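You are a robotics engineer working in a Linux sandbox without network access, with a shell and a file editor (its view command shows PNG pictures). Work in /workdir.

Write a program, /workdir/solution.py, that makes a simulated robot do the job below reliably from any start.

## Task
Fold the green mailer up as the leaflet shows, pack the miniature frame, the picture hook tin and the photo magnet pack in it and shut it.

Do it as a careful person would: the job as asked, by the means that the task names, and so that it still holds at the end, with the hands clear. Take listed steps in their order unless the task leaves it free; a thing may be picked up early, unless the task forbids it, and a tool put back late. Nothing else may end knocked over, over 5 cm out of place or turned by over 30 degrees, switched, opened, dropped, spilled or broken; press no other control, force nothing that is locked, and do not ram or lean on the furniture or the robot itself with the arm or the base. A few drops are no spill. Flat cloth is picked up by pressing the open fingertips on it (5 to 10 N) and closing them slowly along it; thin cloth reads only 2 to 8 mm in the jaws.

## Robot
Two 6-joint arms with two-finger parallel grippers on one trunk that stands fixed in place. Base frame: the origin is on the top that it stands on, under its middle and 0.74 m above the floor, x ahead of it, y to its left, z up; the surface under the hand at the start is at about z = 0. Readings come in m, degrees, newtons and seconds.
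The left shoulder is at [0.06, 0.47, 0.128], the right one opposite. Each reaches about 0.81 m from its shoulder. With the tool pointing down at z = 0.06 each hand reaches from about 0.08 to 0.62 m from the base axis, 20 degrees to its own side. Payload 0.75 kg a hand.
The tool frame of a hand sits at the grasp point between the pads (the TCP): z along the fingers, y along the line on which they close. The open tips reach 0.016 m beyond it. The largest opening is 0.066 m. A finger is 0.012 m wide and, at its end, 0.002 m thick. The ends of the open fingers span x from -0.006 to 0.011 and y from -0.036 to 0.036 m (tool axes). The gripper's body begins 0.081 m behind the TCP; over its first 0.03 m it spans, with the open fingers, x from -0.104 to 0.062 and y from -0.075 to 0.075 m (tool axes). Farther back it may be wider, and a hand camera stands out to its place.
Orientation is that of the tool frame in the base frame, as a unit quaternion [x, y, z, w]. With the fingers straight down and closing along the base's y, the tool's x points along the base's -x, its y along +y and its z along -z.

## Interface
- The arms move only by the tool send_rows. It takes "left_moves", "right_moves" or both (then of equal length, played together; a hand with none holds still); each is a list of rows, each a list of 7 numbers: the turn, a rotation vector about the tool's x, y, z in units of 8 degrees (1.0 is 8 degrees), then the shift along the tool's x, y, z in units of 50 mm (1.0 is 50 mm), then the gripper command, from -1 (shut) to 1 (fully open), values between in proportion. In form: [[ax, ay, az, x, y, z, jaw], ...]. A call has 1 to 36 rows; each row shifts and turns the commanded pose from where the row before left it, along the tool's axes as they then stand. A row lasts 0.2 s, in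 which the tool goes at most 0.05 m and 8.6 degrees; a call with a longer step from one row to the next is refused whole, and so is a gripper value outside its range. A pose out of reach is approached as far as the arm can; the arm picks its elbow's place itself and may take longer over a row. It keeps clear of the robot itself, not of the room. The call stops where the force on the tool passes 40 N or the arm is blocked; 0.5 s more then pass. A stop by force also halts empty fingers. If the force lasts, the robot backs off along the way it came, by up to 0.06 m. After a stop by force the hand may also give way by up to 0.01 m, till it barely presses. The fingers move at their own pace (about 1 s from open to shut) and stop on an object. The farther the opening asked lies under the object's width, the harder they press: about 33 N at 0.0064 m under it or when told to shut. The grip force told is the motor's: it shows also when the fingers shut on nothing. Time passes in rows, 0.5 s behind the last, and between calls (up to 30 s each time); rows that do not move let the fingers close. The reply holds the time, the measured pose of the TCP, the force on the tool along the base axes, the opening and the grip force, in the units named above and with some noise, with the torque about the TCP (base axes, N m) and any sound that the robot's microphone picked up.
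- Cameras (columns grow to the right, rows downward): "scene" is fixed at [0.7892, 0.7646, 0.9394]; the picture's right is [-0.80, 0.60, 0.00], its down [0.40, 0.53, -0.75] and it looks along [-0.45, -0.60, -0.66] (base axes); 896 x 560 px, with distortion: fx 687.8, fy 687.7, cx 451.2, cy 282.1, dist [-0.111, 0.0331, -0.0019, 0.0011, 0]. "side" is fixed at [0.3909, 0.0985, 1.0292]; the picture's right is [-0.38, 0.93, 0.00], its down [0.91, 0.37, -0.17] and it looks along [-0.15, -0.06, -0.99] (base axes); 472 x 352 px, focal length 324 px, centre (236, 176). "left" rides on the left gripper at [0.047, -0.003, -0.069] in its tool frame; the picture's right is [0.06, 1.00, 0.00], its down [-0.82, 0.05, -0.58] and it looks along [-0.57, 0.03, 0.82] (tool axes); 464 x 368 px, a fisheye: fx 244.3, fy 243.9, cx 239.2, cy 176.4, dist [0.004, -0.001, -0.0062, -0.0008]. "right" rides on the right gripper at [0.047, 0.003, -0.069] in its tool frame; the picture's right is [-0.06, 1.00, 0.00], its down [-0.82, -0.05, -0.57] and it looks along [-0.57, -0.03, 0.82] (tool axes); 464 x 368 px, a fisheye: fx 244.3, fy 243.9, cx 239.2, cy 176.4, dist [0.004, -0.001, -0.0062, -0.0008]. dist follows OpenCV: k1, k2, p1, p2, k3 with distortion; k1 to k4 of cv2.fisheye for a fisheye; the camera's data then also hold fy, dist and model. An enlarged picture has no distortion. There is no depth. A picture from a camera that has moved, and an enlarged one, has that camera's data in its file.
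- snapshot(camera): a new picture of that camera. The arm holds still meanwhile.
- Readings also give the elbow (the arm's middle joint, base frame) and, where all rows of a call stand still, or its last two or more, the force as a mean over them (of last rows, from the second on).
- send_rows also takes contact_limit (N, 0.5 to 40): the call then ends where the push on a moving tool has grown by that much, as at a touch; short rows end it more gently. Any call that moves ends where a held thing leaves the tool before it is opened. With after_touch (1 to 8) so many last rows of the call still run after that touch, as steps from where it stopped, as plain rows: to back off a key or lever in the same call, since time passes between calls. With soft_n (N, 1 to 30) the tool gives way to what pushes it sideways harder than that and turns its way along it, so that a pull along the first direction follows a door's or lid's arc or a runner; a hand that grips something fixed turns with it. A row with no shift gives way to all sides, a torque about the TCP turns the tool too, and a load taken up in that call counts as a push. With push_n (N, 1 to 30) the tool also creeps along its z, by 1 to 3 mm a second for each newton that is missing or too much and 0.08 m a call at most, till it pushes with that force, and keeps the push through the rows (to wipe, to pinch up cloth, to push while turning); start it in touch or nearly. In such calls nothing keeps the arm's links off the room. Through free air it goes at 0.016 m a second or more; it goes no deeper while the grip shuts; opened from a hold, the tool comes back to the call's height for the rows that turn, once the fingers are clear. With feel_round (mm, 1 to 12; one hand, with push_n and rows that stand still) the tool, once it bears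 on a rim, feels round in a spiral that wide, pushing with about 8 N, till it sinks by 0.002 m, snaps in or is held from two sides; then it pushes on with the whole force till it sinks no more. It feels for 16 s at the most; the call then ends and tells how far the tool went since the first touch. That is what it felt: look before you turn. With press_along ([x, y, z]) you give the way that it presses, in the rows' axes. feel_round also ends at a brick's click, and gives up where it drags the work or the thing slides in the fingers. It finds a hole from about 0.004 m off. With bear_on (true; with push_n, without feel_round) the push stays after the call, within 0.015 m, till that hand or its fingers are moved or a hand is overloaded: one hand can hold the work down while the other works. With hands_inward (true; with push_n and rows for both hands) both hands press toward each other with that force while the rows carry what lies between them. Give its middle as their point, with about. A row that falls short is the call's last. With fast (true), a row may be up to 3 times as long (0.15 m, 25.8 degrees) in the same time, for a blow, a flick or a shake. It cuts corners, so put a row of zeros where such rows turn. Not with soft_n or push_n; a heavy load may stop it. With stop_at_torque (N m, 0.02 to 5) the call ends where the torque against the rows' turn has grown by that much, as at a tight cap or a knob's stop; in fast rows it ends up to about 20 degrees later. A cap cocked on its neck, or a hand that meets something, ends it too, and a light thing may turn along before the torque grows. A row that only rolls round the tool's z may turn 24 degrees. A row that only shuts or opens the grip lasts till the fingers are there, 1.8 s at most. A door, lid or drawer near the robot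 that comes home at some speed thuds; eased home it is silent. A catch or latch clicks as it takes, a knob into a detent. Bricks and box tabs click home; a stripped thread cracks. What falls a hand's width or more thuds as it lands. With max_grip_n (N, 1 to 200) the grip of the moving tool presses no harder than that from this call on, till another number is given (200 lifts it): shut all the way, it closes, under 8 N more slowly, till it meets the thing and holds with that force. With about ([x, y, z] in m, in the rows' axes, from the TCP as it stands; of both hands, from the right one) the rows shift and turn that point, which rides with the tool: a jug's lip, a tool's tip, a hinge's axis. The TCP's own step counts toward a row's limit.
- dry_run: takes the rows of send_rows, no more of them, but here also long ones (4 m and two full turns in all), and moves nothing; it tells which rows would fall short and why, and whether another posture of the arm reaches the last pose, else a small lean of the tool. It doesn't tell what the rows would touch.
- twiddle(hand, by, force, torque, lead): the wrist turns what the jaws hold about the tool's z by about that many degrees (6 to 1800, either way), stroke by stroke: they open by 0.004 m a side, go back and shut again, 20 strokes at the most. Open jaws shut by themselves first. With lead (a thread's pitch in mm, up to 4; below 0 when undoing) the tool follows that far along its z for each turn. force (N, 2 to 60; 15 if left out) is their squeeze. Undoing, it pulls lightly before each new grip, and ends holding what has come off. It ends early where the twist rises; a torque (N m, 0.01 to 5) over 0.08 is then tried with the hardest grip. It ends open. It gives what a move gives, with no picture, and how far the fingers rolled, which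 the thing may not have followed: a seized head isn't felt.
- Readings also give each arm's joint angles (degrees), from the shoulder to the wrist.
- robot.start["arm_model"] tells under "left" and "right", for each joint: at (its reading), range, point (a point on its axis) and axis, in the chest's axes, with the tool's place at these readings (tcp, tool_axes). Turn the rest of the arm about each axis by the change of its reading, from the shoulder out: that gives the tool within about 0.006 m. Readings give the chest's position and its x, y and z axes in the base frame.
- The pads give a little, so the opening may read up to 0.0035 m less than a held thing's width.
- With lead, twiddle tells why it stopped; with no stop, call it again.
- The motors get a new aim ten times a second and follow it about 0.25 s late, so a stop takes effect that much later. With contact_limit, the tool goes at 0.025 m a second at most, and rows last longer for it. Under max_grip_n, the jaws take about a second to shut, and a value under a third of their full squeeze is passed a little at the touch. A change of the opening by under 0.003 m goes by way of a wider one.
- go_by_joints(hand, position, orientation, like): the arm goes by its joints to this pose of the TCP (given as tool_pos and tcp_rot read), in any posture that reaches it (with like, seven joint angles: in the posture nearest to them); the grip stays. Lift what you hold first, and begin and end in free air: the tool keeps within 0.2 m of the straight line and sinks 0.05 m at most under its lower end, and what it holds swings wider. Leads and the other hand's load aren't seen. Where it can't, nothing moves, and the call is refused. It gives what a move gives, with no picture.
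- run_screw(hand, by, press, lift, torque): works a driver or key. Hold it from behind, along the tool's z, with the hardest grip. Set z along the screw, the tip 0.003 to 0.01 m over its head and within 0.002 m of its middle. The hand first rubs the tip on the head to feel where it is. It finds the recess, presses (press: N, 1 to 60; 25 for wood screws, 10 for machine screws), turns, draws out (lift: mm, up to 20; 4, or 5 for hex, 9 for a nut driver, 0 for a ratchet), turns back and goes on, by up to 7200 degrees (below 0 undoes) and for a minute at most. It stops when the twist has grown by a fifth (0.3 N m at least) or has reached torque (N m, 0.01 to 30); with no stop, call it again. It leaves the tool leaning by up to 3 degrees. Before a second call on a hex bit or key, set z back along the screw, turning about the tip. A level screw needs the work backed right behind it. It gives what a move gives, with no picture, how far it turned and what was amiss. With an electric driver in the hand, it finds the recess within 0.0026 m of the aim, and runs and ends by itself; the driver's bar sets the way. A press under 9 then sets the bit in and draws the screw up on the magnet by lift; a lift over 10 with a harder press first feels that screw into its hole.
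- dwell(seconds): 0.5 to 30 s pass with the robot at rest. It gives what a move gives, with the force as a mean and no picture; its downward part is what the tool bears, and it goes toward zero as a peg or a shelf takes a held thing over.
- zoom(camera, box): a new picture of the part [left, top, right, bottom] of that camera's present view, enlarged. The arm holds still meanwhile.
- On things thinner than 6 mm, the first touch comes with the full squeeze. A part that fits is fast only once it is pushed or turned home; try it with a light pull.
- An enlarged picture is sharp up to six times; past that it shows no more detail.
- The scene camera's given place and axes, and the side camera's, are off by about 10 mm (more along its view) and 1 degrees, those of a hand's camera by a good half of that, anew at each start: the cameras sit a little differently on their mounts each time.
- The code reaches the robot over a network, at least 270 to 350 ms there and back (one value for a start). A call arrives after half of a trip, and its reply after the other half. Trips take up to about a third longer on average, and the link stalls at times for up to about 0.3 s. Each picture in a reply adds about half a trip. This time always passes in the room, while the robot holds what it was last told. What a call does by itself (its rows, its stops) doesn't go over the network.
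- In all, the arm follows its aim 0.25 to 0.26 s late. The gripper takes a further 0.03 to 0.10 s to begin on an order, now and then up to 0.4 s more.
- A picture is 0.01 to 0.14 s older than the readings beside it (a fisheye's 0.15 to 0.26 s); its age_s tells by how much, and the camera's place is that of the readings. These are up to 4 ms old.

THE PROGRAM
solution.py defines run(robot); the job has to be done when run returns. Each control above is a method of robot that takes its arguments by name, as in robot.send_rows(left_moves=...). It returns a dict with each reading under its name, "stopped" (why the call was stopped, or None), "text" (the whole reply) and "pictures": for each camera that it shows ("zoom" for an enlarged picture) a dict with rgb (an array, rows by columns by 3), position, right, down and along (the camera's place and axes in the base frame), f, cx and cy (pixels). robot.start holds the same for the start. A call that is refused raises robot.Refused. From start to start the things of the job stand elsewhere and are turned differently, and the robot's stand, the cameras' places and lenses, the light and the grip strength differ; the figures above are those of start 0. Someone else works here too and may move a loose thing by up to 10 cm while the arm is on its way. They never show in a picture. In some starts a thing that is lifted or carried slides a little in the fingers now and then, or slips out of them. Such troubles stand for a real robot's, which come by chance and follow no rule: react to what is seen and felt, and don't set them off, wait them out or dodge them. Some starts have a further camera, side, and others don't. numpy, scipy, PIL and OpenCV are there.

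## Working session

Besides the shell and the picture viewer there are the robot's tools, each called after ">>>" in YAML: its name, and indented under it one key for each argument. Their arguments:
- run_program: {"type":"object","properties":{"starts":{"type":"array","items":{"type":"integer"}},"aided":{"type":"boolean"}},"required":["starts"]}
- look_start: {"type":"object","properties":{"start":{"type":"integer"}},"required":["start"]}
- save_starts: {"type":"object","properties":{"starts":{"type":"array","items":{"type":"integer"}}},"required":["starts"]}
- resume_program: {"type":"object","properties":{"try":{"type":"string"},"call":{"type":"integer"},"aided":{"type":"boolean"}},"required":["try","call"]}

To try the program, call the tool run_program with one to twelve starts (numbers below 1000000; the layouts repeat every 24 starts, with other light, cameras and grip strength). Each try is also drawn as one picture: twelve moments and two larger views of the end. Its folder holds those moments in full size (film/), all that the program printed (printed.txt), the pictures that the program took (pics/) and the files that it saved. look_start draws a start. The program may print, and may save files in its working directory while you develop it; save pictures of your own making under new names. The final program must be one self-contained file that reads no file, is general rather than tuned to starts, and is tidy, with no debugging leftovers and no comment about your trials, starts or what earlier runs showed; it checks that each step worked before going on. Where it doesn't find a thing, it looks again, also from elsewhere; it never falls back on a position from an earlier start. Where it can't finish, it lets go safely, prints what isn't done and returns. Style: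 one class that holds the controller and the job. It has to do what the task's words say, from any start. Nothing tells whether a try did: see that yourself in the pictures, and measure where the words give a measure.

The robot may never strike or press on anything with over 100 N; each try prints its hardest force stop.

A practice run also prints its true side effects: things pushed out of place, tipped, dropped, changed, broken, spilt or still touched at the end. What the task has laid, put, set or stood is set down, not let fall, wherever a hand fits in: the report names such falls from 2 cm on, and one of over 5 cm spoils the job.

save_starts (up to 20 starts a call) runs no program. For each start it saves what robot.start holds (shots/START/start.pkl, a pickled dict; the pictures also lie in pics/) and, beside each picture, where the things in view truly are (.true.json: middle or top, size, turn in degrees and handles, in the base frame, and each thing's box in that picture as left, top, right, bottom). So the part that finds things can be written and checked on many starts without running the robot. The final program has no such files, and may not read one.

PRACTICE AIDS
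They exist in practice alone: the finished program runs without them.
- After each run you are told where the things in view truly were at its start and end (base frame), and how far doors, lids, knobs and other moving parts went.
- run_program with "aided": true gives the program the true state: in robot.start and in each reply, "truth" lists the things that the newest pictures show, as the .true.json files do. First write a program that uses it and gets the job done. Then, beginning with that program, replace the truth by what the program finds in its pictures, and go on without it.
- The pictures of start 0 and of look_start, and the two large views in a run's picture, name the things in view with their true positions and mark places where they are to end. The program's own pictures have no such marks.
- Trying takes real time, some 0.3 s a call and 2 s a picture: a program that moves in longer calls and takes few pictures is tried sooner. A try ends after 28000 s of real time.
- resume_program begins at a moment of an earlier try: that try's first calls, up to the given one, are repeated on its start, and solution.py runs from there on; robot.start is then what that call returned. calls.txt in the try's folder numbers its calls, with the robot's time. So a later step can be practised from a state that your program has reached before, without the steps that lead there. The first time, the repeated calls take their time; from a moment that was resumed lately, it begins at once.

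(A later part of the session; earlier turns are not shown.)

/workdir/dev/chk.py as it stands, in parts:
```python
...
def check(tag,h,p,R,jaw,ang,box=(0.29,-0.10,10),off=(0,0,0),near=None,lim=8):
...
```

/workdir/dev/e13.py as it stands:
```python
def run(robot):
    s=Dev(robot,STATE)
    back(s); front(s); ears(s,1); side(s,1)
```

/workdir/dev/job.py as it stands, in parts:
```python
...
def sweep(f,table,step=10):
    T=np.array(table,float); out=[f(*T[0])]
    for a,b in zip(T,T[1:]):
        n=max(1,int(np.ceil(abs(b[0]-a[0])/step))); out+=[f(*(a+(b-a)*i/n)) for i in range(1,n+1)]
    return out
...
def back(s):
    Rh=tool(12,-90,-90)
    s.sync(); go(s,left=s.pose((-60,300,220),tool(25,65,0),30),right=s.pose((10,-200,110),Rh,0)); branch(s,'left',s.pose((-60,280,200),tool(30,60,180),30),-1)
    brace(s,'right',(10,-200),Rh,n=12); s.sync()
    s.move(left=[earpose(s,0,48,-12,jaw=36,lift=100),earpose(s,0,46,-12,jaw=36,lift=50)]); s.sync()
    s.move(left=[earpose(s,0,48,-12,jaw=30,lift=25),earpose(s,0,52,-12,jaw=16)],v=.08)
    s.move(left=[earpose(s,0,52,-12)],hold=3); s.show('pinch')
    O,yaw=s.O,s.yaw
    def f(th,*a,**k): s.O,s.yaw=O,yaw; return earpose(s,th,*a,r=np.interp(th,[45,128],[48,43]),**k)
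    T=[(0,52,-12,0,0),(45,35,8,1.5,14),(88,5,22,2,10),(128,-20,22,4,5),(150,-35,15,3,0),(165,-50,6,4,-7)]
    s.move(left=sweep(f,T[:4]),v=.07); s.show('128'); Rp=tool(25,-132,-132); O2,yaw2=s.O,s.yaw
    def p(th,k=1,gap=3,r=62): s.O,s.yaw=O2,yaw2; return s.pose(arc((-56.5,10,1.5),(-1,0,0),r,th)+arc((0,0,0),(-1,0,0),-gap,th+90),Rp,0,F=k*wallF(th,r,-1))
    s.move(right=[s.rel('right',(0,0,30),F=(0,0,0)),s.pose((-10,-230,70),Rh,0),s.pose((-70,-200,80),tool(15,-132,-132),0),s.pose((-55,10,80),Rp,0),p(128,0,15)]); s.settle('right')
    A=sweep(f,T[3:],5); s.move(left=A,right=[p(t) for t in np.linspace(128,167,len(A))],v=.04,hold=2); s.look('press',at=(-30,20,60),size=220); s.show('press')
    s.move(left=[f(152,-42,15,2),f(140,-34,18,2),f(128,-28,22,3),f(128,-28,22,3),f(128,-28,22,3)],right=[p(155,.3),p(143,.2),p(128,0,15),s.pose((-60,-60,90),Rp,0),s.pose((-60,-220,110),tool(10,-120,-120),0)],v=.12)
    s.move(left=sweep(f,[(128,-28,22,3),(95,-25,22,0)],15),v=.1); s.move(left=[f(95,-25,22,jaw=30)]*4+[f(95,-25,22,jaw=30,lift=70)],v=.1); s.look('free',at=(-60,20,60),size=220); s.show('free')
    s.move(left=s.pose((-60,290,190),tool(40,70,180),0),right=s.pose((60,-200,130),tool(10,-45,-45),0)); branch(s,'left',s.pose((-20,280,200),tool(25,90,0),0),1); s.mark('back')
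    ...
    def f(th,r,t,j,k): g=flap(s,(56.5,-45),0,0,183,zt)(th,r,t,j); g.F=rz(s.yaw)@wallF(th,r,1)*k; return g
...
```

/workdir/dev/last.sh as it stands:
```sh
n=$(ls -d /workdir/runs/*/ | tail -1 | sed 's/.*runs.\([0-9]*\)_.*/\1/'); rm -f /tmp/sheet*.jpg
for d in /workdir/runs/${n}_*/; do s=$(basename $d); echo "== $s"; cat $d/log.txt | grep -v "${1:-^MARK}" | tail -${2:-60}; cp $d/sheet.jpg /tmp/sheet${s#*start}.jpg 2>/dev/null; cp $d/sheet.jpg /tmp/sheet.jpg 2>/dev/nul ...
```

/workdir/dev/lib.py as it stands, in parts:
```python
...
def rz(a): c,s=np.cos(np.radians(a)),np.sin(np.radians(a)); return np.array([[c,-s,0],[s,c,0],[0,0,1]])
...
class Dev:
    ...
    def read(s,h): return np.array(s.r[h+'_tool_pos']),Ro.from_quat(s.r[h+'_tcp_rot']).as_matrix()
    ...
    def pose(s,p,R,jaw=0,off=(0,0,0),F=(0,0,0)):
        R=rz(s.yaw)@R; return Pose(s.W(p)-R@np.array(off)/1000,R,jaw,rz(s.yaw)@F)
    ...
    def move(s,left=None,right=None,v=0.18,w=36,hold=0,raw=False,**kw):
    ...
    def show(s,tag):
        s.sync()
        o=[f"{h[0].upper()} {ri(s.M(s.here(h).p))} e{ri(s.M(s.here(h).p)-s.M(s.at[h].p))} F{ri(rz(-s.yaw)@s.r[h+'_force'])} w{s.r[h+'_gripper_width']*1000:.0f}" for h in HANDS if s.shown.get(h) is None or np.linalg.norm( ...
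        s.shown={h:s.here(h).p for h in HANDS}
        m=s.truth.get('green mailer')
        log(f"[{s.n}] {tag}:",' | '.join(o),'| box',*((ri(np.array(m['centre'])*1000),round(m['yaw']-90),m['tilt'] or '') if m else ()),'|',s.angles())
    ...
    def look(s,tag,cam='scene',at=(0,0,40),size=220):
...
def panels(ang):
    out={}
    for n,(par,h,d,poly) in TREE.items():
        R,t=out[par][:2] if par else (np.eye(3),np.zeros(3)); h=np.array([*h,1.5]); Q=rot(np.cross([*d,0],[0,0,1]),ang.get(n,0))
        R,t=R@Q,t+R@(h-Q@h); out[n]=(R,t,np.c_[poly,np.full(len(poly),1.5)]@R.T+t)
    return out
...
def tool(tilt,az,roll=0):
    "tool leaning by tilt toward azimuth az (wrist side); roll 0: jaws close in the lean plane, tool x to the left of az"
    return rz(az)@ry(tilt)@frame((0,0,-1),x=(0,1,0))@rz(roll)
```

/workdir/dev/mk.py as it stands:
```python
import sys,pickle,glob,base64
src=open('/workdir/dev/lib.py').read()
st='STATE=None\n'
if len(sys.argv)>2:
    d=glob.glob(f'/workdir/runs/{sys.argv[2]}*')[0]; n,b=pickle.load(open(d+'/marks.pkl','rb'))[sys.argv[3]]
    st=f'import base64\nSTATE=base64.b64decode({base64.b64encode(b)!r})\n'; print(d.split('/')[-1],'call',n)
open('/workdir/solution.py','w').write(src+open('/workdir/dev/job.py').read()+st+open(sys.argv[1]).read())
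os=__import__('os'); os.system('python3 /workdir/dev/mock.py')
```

>>> resume_program:
  try: "049_start2"
  call: 67
  aided: true

```text
start 2: the program crashed; ended at 134 s after 9 calls; force stops 0; side effects: gift mailer right back ear is still touched; picture: runs/055_start2/film.png
truly, at the start (base frame, m): green mailer middle [0.241, -0.077, 0.002], turned 94.0 degrees; miniature frame middle [0.311, 0.467, 0.013], turned -179.0 degrees; green mailer inside top [0.237, -0.077, 0.003], turned 94.0 degrees; picture hook tin middle [0.312, 0.382, 0.013], turned -179.0 degrees; photo magnet pack middle [0.313, 0.297, 0.013], turned -179.0 degrees; green mailer left inner wall middle [0.257, -0.282, 0.002], turned to 0.0 degrees (shut 90.0, open 0.0); gift tray middle [0.312, 0.382, 0.006], turned -179.0 degrees; green mailer left wall top middle [0.254, -0.244, 0.002], turned to 0.0 degrees (shut 90.0, open 0.0); green mailer left front ear middle [0.34, -0.185, 0.002], turned to -0.0 degrees (shut 90.0, open 0.0); green mailer left outer wall middle [0.251, -0.206, 0.002], turned to -0.0 degrees (shut 90.0, open 0.0); green mailer left back ear middle [0.159, -0.199, 0.002], turned to 0.0 degrees (shut 90.0, open 0.0)
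truly, at the end (base frame, m): green mailer middle [0.326, -0.143, 0.002], turned 84.0 degrees; miniature frame middle [0.311, 0.467, 0.013], turned -179.0 degrees; green mailer inside top [0.322, -0.143, 0.003], turned 84.0 degrees; picture hook tin middle [0.312, 0.382, 0.013], turned -179.0 degrees; photo magnet pack middle [0.313, 0.297, 0.013], turned -179.0 degrees; green mailer right back ear middle [0.296, -0.026, 0.034], turned to -21.5 degrees (shut 90.0, open 0.0); green mailer back wall middle [0.292, -0.139, 0.03], turned to 128.7 degrees (shut 90.0, open 0.0); green mailer right outer wall middle [0.34, -0.015, 0.002], turned to 0.0 degrees (shut 90.0, open 0.0); green mailer lid middle [0.348, -0.146, 0.1], turned to -0.0 degrees (shut 90.0, open 0.0); green mailer right wall top middle [0.344, 0.024, 0.002], turned to -0.0 degrees (shut 90.0, open 0.0); green mailer right lid wing middle [0.36, -0.038, 0.1], turned to 0.3 degrees (shut 90.0, open 0.0); green mailer right inner wall middle [0.348, 0.062, 0.002], turned to -0.0 degrees (shut 90.0, open 0.0); green mailer left back ear middle [0.278, -0.254, 0.029], turned to -1.4 degrees (shut 90.0, open 0.0); green mailer left lid wing middle [0.336, -0.253, 0.1], turned to 0.3 degrees (shut 90.0, open 0.0); green mailer right front ear middle [0.428, -0.039, 0.002], turned to 0.1 degrees (shut 90.0, open 0.0); green mailer tuck flap middle [0.402, -0.152, 0.167], turned to 0.0 degrees (shut 90.0, open 0.0)
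truly, parts that move: green mailer left inner wall turns from 90 (shut) to 0 (open) degrees: 0 at the start, 0 to 0.3 on the way, 0.2 at the end; green mailer left wall top turns from 90 (shut) to 0 (open) degrees: 0 at the start, -0.2 to 0.1 on the way, -0.2 at the end; green mailer left front ear turns from 90 (shut) to 0 (open) degrees: -0 at the start, -0 to 1.4 on the way, 1.4 at the end; green mailer left outer wall turns from 90 (shut) to 0 (open) degrees: -0 at the start, -0 to 0.5 on the way, 0 at the end; green mailer left back ear turns from 90 (shut) to 0 (open) degrees: 0 at the start, -1.4 to 0.3 on the way, -1.4 at the end; green mailer right back ear turns from 90 (shut) to 0 (open) degrees: 41.3 at the start, -21.5 to 50.6 on the way, -21.5 at the end; green mailer back wall turns from 90 (shut) to 0 (open) degrees: -0 at the start, -0 to 129.5 on the way, 128.7 at the end; green mailer right lid wing turns from 90 (shut) to 0 (open) degrees: 0.3 at the start, 0.3 to 0.3 on the way, 0.3 at the end
Traceback (most recent call last):
  File "solution.py", line 369, in run
    back(s); front(s); ears(s,1); side(s,1)
    ~~~~^^^
  File "solution.py", line 309, in back
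    A=sweep(f,T[3:],5); s.move(left=A,right=[p(t) for t in np.linspace(128,167,len(A))],v=.04,hold=2); s.look('press',at=(-30,20,60),size=220); s.show('press')
                        ~~~~~~^^^^^^^^^^^^^^^^^^^^^^^^^^^^^^^^^^^^^^^^^^^^^^^^^^^^^^^^^^^^^^^^^^^^^^^
  File "solution.py", line 107, in move
    aims={h:s.aim(h,Pose(A[h].p+t*(g.p-A[h].p),A[h].R@Ro.from_rotvec(t*turn[h]).as_matrix(),g.jaw,A[h].F+t*(g.F-A[h].F))) for h,g in goal.items()}
            ~~~~~^^^^^^^^^^^^^^^^^^^^^^^^^^^^^^^^^^^^^^^^^^^^^^^^^^^^^^^^^^^^^^^^^^^^^^^^^^^^^^^^^^^^^^^^^^^^^^^^^^^^^^^^
  File "solution.py", line 92, in aim
    if q is None or (q<LO).any() or (q>HI).any(): raise RuntimeError(f'{h} cannot reach {s.M(g.p).round()} {q}')
                                                  ^^^^^^^^^^^^^^^^^^^^^^^^^^^^^^^^^^^^^^^^^^^^^^^^^^^^^^^^^^^^^^
RuntimeError: left cannot reach [-25.  96.  25.] [  56.77809126   29.67018781   95.30600403 -130.73772047  -26.58596953
  181.02014172]
```

```bash
cd /workdir; bash dev/last.sh '^MARK' 80 | cut -c1-230
```

```text
== 055_start2
branch [40,3,94,-150,-81,1] [40,5,95,-150,-81,1]
[74] pinch: L [-101,100,15] e[3,0,3] F[-5,10,2] w2 | R [10,-201,4] e[-1,-3,0] F[4,2,7] w0 | box [321,-145,3] -5 1 | bear+=51
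[75] 128: L [-40,100,35] e[-1,1,-3] F[-1,1,-4] w2 | R [8,-201,4] e[-3,0,0] F[2,2,7] w0 | box [325,-143,2] -6  | back=130 bear-=-1 fear-=1 bear+=-21
```

View /tmp/sheet.jpg

```text
The path /tmp/sheet.jpg does not exist. Please provide a valid path.
```

```bash
cd /workdir; python3 - <<'E'
s=open('dev/job.py').read()
s=s.replace("(150,-35,15,3,0),(165,-55,8,4,0)]","(150,-35,15,3,0),(165,-50,6,4,-7)]")
open('dev/job.py','w').write(s)
E
Q=1 python3 dev/mk.py dev/e13.py 049 eared | sed -n '8,14p;$p'; python3 dev/mk.py dev/e13.py 049 eared
```

```text
9 {'l': '[51,31,103,-85,-34,100]', 'r': '[59,3,121,-12,32,163]'}
9 right {'rmin': 164} ['back:124'] [59,3,121,-12,32,163]
MOCK FAIL RuntimeError('left cannot reach [-18.  98.  22.] [  58.89435053   28.36587952   98.72832385 -133.9815113   -18.12752177\n  183.9602453 ]') ['run:369', 'back:309', 'move:107', 'aim:92']
049_start2 call 67
049_start2 call 67
9 right {'rmin': 164} ['back:124'] [59,3,121,-12,32,163]
MOCK FAIL RuntimeError('left cannot reach [-18.  98.  22.] [  58.89435053   28.36587952   98.72832385 -133.9815113   -18.12752177\n  183.9602453 ]') ['run:369', 'back:309', 'move:107', 'aim:92']
049_start2 call 67
```

```bash
cd /workdir; cat > /tmp/t.py <<'E'
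exec(open('/workdir/dev/chk.py').read())
for th,e in((128,-20),(150,-35),(165,-45),(165,-52)):
  for be in(-20,-8,6,20,32):
    R,o,_=panels({'back':th,'bear+':e})['bear+']; G=R@rz(be)@tool(90,90,180)
    check(f'{th} {e} {be}','left',R@[-56.5-43,103,1.5]+o,G,3,{},box=(0.325,-0.143,-6),near=np.array([52,30,100,-100,-30,130.]))
E
python3 /tmp/t.py
```

```text
128 -20 -20 r0.35 [62,43,117,-6,-75,38] fing-table:-6 rail-table:-30 stub-table:-26 motor-table:-4 wrist-table:-28
128 -20 -8 r0.35 [58,37,118,-20,-61,44] fing-table:7 rail-table:-13 stub-table:-9 wrist-table:5
128 -20 6 r0.37 [54,32,115,-42,-45,60] rail-table:5 stub-table:11
128 -20 20 r0.41 [51,30,107,-74,-38,89]
128 -20 32 r0.44 [50,31,97,-104,-41,117]
150 -35 -20 r0.36 [66,32,117,9,-42,43] rail-table:-11 stub-table:9
150 -35 -8 r0.38 [61,29,115,-17,-29,62] rail-table:2
150 -35 6 r0.40 [55,28,108,-67,-24,108]
150 -35 20 r0.44 [51,31,97,-107,-36,144]
150 -35 32 r0.48 [49,37,85,-123,-51,158]
165 -45 -20 r0.40 [65,28,110,-160,15,219] LIMIT rail-table:9
165 -45 -8 r0.41 [60,28,106,-72,-10,127]
165 -45 6 r0.44 [55,31,97,-117,-27,168]
165 -45 20 r0.48 [51,37,84,-127,-47,177] LIMIT
165 -45 32 r0.52 [48,44,71,-131,-65,182] LIMIT
165 -52 -20 r0.41 [67,28,106,-112,11,170]
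165 -52 -8 r0.43 [62,28,101,-153,-8,208] LIMIT
165 -52 6 r0.46 [57,31,93,-139,-28,192] LIMIT
165 -52 20 r0.49 [53,37,80,-139,-49,191] LIMIT
165 -52 32 r0.53 [50,45,66,-138,-67,192] LIMIT
```

```bash
cd /workdir; python3 - <<'E'
s=open('dev/job.py').read()
s=s.replace("(150,-35,15,3,0),(165,-50,6,4,-7)]","(150,-38,17,3,0)]")
a=s.index("    A=sweep(f,T[3:],5)"); b=s.index("    s.move(left=sweep(f,[(128,-28")
s=s[:a]+'''    A=sweep(f,T[3:],5); s.move(left=A,right=[p(t) for t in np.linspace(128,152,len(A))],v=.04); s.show('150')
    c=f(158,-45,17,jaw=18); c.R=A[-1].R
    s.move(left=[c],right=[p(156),p(160),p(164),p(168)],v=.04,hold=2); s.look('press',at=(-30,20,60),size=220); s.show('press')
    s.move(left=[f(150,-38,17,jaw=18)]+[f(150,-38,17)]*4,right=[p(152,.5)],v=.05); s.show('again')
    s.move(left=[f(140,-34,18,2),f(128,-28,22,3),f(128,-28,22,3),f(128,-28,22,3)],right=[p(143,.2),p(128,0,15),s.pose((-60,-60,90),Rp,0),s.pose((-60,-220,110),tool(10,-120,-120),0)],v=.12)
'''+s[b:]
open('dev/job.py','w').write(s)
E
python3 dev/mk.py dev/e13.py 049 eared
```

```text
9 right {'rmin': 164} ['back:124'] [59,3,121,-12,32,163]
13 right {'rmin': 179} ['back:129'] [27,-32,140,5,64,120]
54 left {'rmin': 170, 'table': 7} ['ears:165', 'ear:153'] [72,18,140,-30,-44,11]
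55 left {'table': 7} ['ears:165', 'ear:154'] [65,27,124,-40,-47,17]
56 left {'table': 8} ['ears:165', 'ear:155'] [58,30,118,-50,-46,24]
mock ok 77 calls 171 s
049_start2 call 67
```

>>> resume_program:
  try: "049_start2"
  call: 67
  aided: true

```text
start 2: the program crashed; ended at 362 s after 122 calls; force stops 1, the hardest at 40 N; side effects: gift mailer is still touched; picture: runs/056_start2/film.png
truly, at the start (base frame, m): green mailer middle [0.241, -0.077, 0.002], turned 94.0 degrees; miniature frame middle [0.311, 0.467, 0.013], turned -179.0 degrees; green mailer inside top [0.237, -0.077, 0.003], turned 94.0 degrees; picture hook tin middle [0.312, 0.382, 0.013], turned -179.0 degrees; photo magnet pack middle [0.313, 0.297, 0.013], turned -179.0 degrees; green mailer left inner wall middle [0.257, -0.282, 0.002], turned to 0.0 degrees (shut 90.0, open 0.0); gift tray middle [0.312, 0.382, 0.006], turned -179.0 degrees; green mailer left wall top middle [0.254, -0.244, 0.002], turned to 0.0 degrees (shut 90.0, open 0.0); green mailer left front ear middle [0.34, -0.185, 0.002], turned to -0.0 degrees (shut 90.0, open 0.0); green mailer left outer wall middle [0.251, -0.206, 0.002], turned to -0.0 degrees (shut 90.0, open 0.0); green mailer left back ear middle [0.159, -0.199, 0.002], turned to 0.0 degrees (shut 90.0, open 0.0)
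truly, at the end (base frame, m): green mailer middle [0.244, -0.148, 0.002], turned 125.0 degrees; miniature frame middle [0.311, 0.467, 0.013], turned -179.0 degrees; green mailer inside top [0.241, -0.15, 0.003], turned 125.0 degrees; picture hook tin middle [0.312, 0.382, 0.013], turned -179.0 degrees; photo magnet pack middle [0.313, 0.297, 0.013], turned -179.0 degrees; green mailer front wall middle [0.288, -0.118, 0.037], turned to 95.3 degrees (shut 90.0, open 0.0); green mailer right inner wall middle [0.127, 0.022, 0.003], turned to 0.5 degrees (shut 90.0, open 0.0); green mailer right wall top middle [0.149, -0.01, 0.002], turned to 0.4 degrees (shut 90.0, open 0.0); green mailer back wall middle [0.188, -0.187, 0.035], turned to 70.1 degrees (shut 90.0, open 0.0); green mailer right outer wall middle [0.171, -0.042, 0.002], turned to 0.2 degrees (shut 90.0, open 0.0); green mailer right front ear middle [0.225, -0.022, 0.036], turned to -6.0 degrees (shut 90.0, open 0.0); green mailer left front ear middle [0.364, -0.198, 0.037], turned to -41.4 degrees (shut 90.0, open 0.0); green mailer right back ear middle [0.121, -0.093, 0.033], turned to -4.5 degrees (shut 90.0, open 0.0); green mailer left outer wall middle [0.318, -0.254, 0.002], turned to 0.0 degrees (shut 90.0, open 0.0); green mailer left back ear middle [0.25, -0.283, 0.032], turned to -9.2 degrees (shut 90.0, open 0.0); green mailer right lid wing middle [0.1, -0.116, 0.119], turned to -0.7 degrees (shut 90.0, open 0.0)
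truly, parts that move: green mailer left inner wall turns from 90 (shut) to 0 (open) degrees: 0 at the start, 0 to 0.3 on the way, 0.1 at the end; green mailer left wall top turns from 90 (shut) to 0 (open) degrees: 0 at the start, -0.2 to 0 on the way, -0.1 at the end; green mailer left front ear turns from 90 (shut) to 0 (open) degrees: -0 at the start, -73.4 to 1.4 on the way, -41.4 at the end; green mailer left outer wall turns from 90 (shut) to 0 (open) degrees: -0 at the start, -0 to 1.3 on the way, 0 at the end; green mailer left back ear turns from 90 (shut) to 0 (open) degrees: 0 at the start, -28.1 to 0.3 on the way, -9.2 at the end; green mailer right back ear turns from 90 (shut) to 0 (open) degrees: 41.3 at the start, -37.4 to 50.9 on the way, -4.5 at the end; green mailer back wall turns from 90 (shut) to 0 (open) degrees: -0 at the start, -0.1 to 148.5 on the way, 70.1 at the end; green mailer right lid wing turns from 90 (shut) to 0 (open) degrees: 0.3 at the start, -0.8 to 0.3 on the way, -0.7 at the end
Traceback (most recent call last):
  File "solution.py", line 372, in run
    back(s); front(s); ears(s,1); side(s,1)
                                  ~~~~^^^^^
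  File "solution.py", line 358, in side
    zt=prise(s,h,(0,93.2*g),90*g,roll,'outer'+n,149.3,path=[(*(chain(a,d)-[93.2,0]),t,k) for a,d,t,k in((12,71,20,4),(26,69,23,3),(45,63,26,2),(70,56,27,1))])
  File "solution.py", line 261, in prise
    raise RuntimeError('prise failed')
RuntimeError: prise failed
```

```bash
cd /workdir; bash dev/last.sh '^MARK' 80 | cut -c1-230
```

```text
== 056_start2
branch [40,3,94,-150,-81,1] [40,5,95,-150,-81,1]
[74] pinch: L [-101,101,15] e[3,0,3] F[-5,9,2] w2 | R [11,-201,4] e[-2,-4,0] F[4,1,7] w0 | box [321,-146,3] -5 1 | bear+=51
[75] 128: L [-40,100,36] e[-1,1,-2] F[-2,1,-3] w2 | R [9,-201,4] e[-4,-2,0] F[2,1,7] w0 | box [325,-144,2] -6  | back=130 bear-=-1 fear-=1 bear+=-21
[77] 150: L [-35,101,30] e[-3,2,0] F[-8,13,7] w2 | R [-13,6,35] e[0,-4,2] F[-7,-7,24] w0 | box [335,-144,2] -2  | back=145 bear-=-12 bear+=-36
  STOP stopped in row 5 (right hand): the force on the tool passed its limit at 40 N (the readings are from after the stop); the commanded pose is now the me
[79] press: L [-28,95,32] e[0,0,0] F[-2,1,-1] w18 | R [-11,5,33] e[0,0,0] F[-2,-2,5] w0 | box [336,-143,2] -2  | back=148 bear-=-28 bear+=-34
[80] again: L [-29,101,33] e[4,3,3] F[4,-3,-1] w2 | box [336,-143,2] -2  | back=148 bear-=-28 bear+=-37
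[84] free: L [-85,162,79] e[2,1,3] F[4,-6,-5] w30 | R [-42,-212,109] e[-3,2,-1] F[3,2,-1] w0 | box [313,-151,2] -9  | bear-=-12 bear+=-5
branch [41,5,90,22,72,28] [41,5,91,22,72,28]
[93] slide: L [-9,22,9] e[0,0,0] F[9,-9,10] w0 | R [112,-152,132] e[0,0,0] F[-1,0,-1] w66 | box [287,-113,2] -9  | back=80 bear-=-12 fear-=1 bear+=-5
[94] slide: L [-10,24,8] e[0,0,0] F[8,-6,9] w0 | box [272,-102,2] -8  | back=78 bear-=-12 bear+=-5
[98] held: L [-41,34,8] e[0,6,0] F[2,-6,14] w0 | R [133,-47,114] e[-4,2,4] F[-7,-8,-2] w66 | box [266,-97,2] -7  | back=63 bear-=-10 bear+=-5
   t8 D6 a0.2 x0 4.4 z 0.8 x -0.1 dz -0.2 f[15,3,0]
   t20 D6 a1.0 x0 3.6 z 1.4 x -0.2 dz -0.4 f[14,3,-2]
[107] prise: L [-40,34,8] e[-5,5,1] F[-3,0,20] w0 | R [62,-37,67] e[0,3,1] F[12,8,-2] w66 | box [259,-99,7] -11 5 | back=63 front=48 bear-=-8 outer-=1 bear+=-5 outer+=2
[108] 120: R [10,-44,67] e[-1,1,5] F[10,9,0] w40 | box [259,-99,5] -11 4 | back=64 front=118 bear-=-9 bear+=-5 outer+=1
[109] (135, 58, 25, 36, 1): R [-1,-45,57] e[-2,0,4] F[8,6,0] w36 | box [259,-99,4] -11 2 | back=63 front=132 bear-=-9 bear+=-5
[110] (150, 60, 22, 34, 1): R [-5,-48,44] e[6,-3,3] F[5,8,10] w34 | box [259,-99,2] -11  | back=61 front=142 bear-=-9 fear-=-14 bear+=-5 fear+=-14
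[111] (167, 60, 18, 34, 1): R [-1,-50,30] e[17,-5,7] F[2,3,24] w33 | box [259,-99,2] -11  | back=61 front=150 bear-=-9 fear-=-38 bear+=-5 fear+=-38
[113] dwelt: R [-4,-51,24] e[13,-6,0] F[2,5,12] w34 | box [259,-99,2] -11  | back=61 front=160 bear-=-9 fear-=-73 bear+=-5 fear+=-73
[116] free: R [62,-43,114] e[-3,1,4] F[1,0,2] w50 | box [259,-100,2] -11  | back=61 front=96 bear-=-9 fear-=-42 bear+=-5 fear+=-42
branch [32,14,101,-117,-59,79] [32,15,102,-117,-59,78]
[124] swept fear+: L [117,25,48] e[-1,1,4] F[-2,8,2] w66 | R [19,-29,3] e[-12,-5,-8] F[-2,1,4] w0 | box [227,-113,2] 21  | back=67 front=96 bear-=-9 fear-=-42 bear+=-5 fear+=-50
[125] squeezed: L [68,63,43] e[7,4,-1] F[2,-7,-6] w4 | box [225,-115,2] 25  | back=67 front=100 bear-=-9 fear-=-42 bear+=-5 fear+=12
[126] rest: L [109,168,56] e[2,4,-4] F[-3,-6,-5] w66 | box [221,-122,2] 39  | back=69 front=96 bear-=-9 fear-=-42 fear+=-6
  TEXT left hand out of reach, approached as far as the arm can: row 4 (row 4: the arm would meet the robot's body; short by 0.013 m and 1.0 degrees)
  TEXT left hand out of reach, approached as far as the arm can: row 1 (row 1: the arm would meet the robot's body; short by 0.015 m and 2.0 degrees)
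[129] swept bear+: L [5,195,77] e[0,0,0] F[5,2,3] w66 | R [21,-33,4] e[0,0,0] F[-2,0,2] w0 | box [222,-122,2] 39  | back=69 front=96 bear-=-9 fear-=-42 bear+=-4 fear+=-6
  TEXT left hand out of reach, approached as far as the arm can: row 1 (row 1: the arm would meet the robot's body; short by 0.01 m and 1.0 degrees)
[130] squeezed:  | box [222,-122,2] 39  | back=69 front=96 bear-=-9 fear-=-42 bear+=-4 fear+=-6
  TEXT left hand out of reach, approached as far as the arm can: row 2 (row 2: the arm would meet the robot's body; short by 0.018 m and 1.0 degrees)
[131] rest: L [-2,177,75] e[0,0,0] F[3,4,2] w40 | box [222,-122,2] 39  | back=69 front=96 bear-=-9 fear-=-42 bear+=-4 fear+=-6
[133] ears: L [-1,231,169] e[-1,1,-1] F[-1,-2,-5] w66 | R [25,-37,4] e[-7,-9,-7] F[-3,0,2] w0 | box [222,-122,2] 39  | back=69 front=96 bear-=-9 fear-=-42 fear+=-6
branch [91,6,95,-7,71,132] [91,6,96,-7,71,132]
   t8 D10 a0.0 x0 5.1 z 2.8 x -0.9 dz -0.0 f[2,10,2]
   t20 D10 a0.1 x0 4.7 z 2.4 x 1.9 dz 0.4 f[2,8,6]
[143] prise: L [2,147,125] e[2,0,7] F[5,6,-2] w66 | R [24,-29,3] e[-10,-1,-8] F[-3,2,4] w0 | box [221,-124,2] 39  | back=69 front=96 bear-=-9 fear-=-42 bear+=-4 fear+=-6
   t8 D10 a0.1 x0 6.7 z 2.5 x -0.6 dz 0.4 f[1,10,8]
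   t20 D10 a0.1 x0 6.2 z 2.7 x 6.1 dz 0.2 f[2,9,6]
[152] prise: L [4,146,127] e[3,1,8] F[4,6,-1] w66 | R [22,-18,3] e[-11,1,-8] F[0,3,4] w0 | box [227,-129,2] 38  | back=69 front=96 bear-=-9 fear-=-41 bear+=-4 fear+=-6
   t8 D10 a0.1 x0 8.6 z 3.2 x -0.6 dz -0.1 f[1,5,1]
   t20 D10 a0.1 x0 4.4 z 2.8 x -0.0 dz 0.1 f[0,2,3]
[161] prise: L [2,147,126] e[2,1,7] F[4,8,-1] w66 | box [232,-133,2] 37  | back=69 front=96 bear-=-9 fear-=-41 bear+=-4 fear+=-6
   t8 D10 a0.5 x0 7.8 z 3.1 x -0.2 dz 0.3 f[4,7,2]
   t20 D10 a0.2 x0 5.3 z 2.8 x 5.7 dz 0.1 f[1,10,7]
[170] prise: L [2,148,127] e[2,0,8] F[4,7,-1] w66 | R [20,-3,3] e[-9,-3,-8] F[0,0,7] w0 | box [241,-142,2] 36  | back=70 front=95 bear-=-9 fear-=-41 bear+=-4 fear+=-6
   t8 D10 a0.3 x0 7.8 z 3.2 x -0.4 dz -0.1 f[3,9,4]
   t20 D10 a0.3 x0 4.1 z 3.1 x 2.7 dz -0.1 f[3,11,9]
[179] prise: L [1,146,125] e[2,0,6] F[4,7,-1] w66 | R [20,3,3] e[-10,-1,-8] F[-1,2,6] w0 | box [242,-145,2] 35  | back=70 front=95 bear-=-9 fear-=-41 bear+=-4 fear+=-6
   t8 D10 a0.0 x0 5.2 z 2.9 x -0.7 dz 0.1 f[-1,4,2]
   t20 D10 a0.7 x0 4.6 z 2.7 x 7.0 dz 0.4 f[0,7,7]
[188] prise: L [2,146,126] e[2,2,7] F[4,6,-1] w66 | box [244,-148,2] 35  | back=70 front=95 bear-=-9 fear-=-41 bear+=-4 fear+=-6
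```

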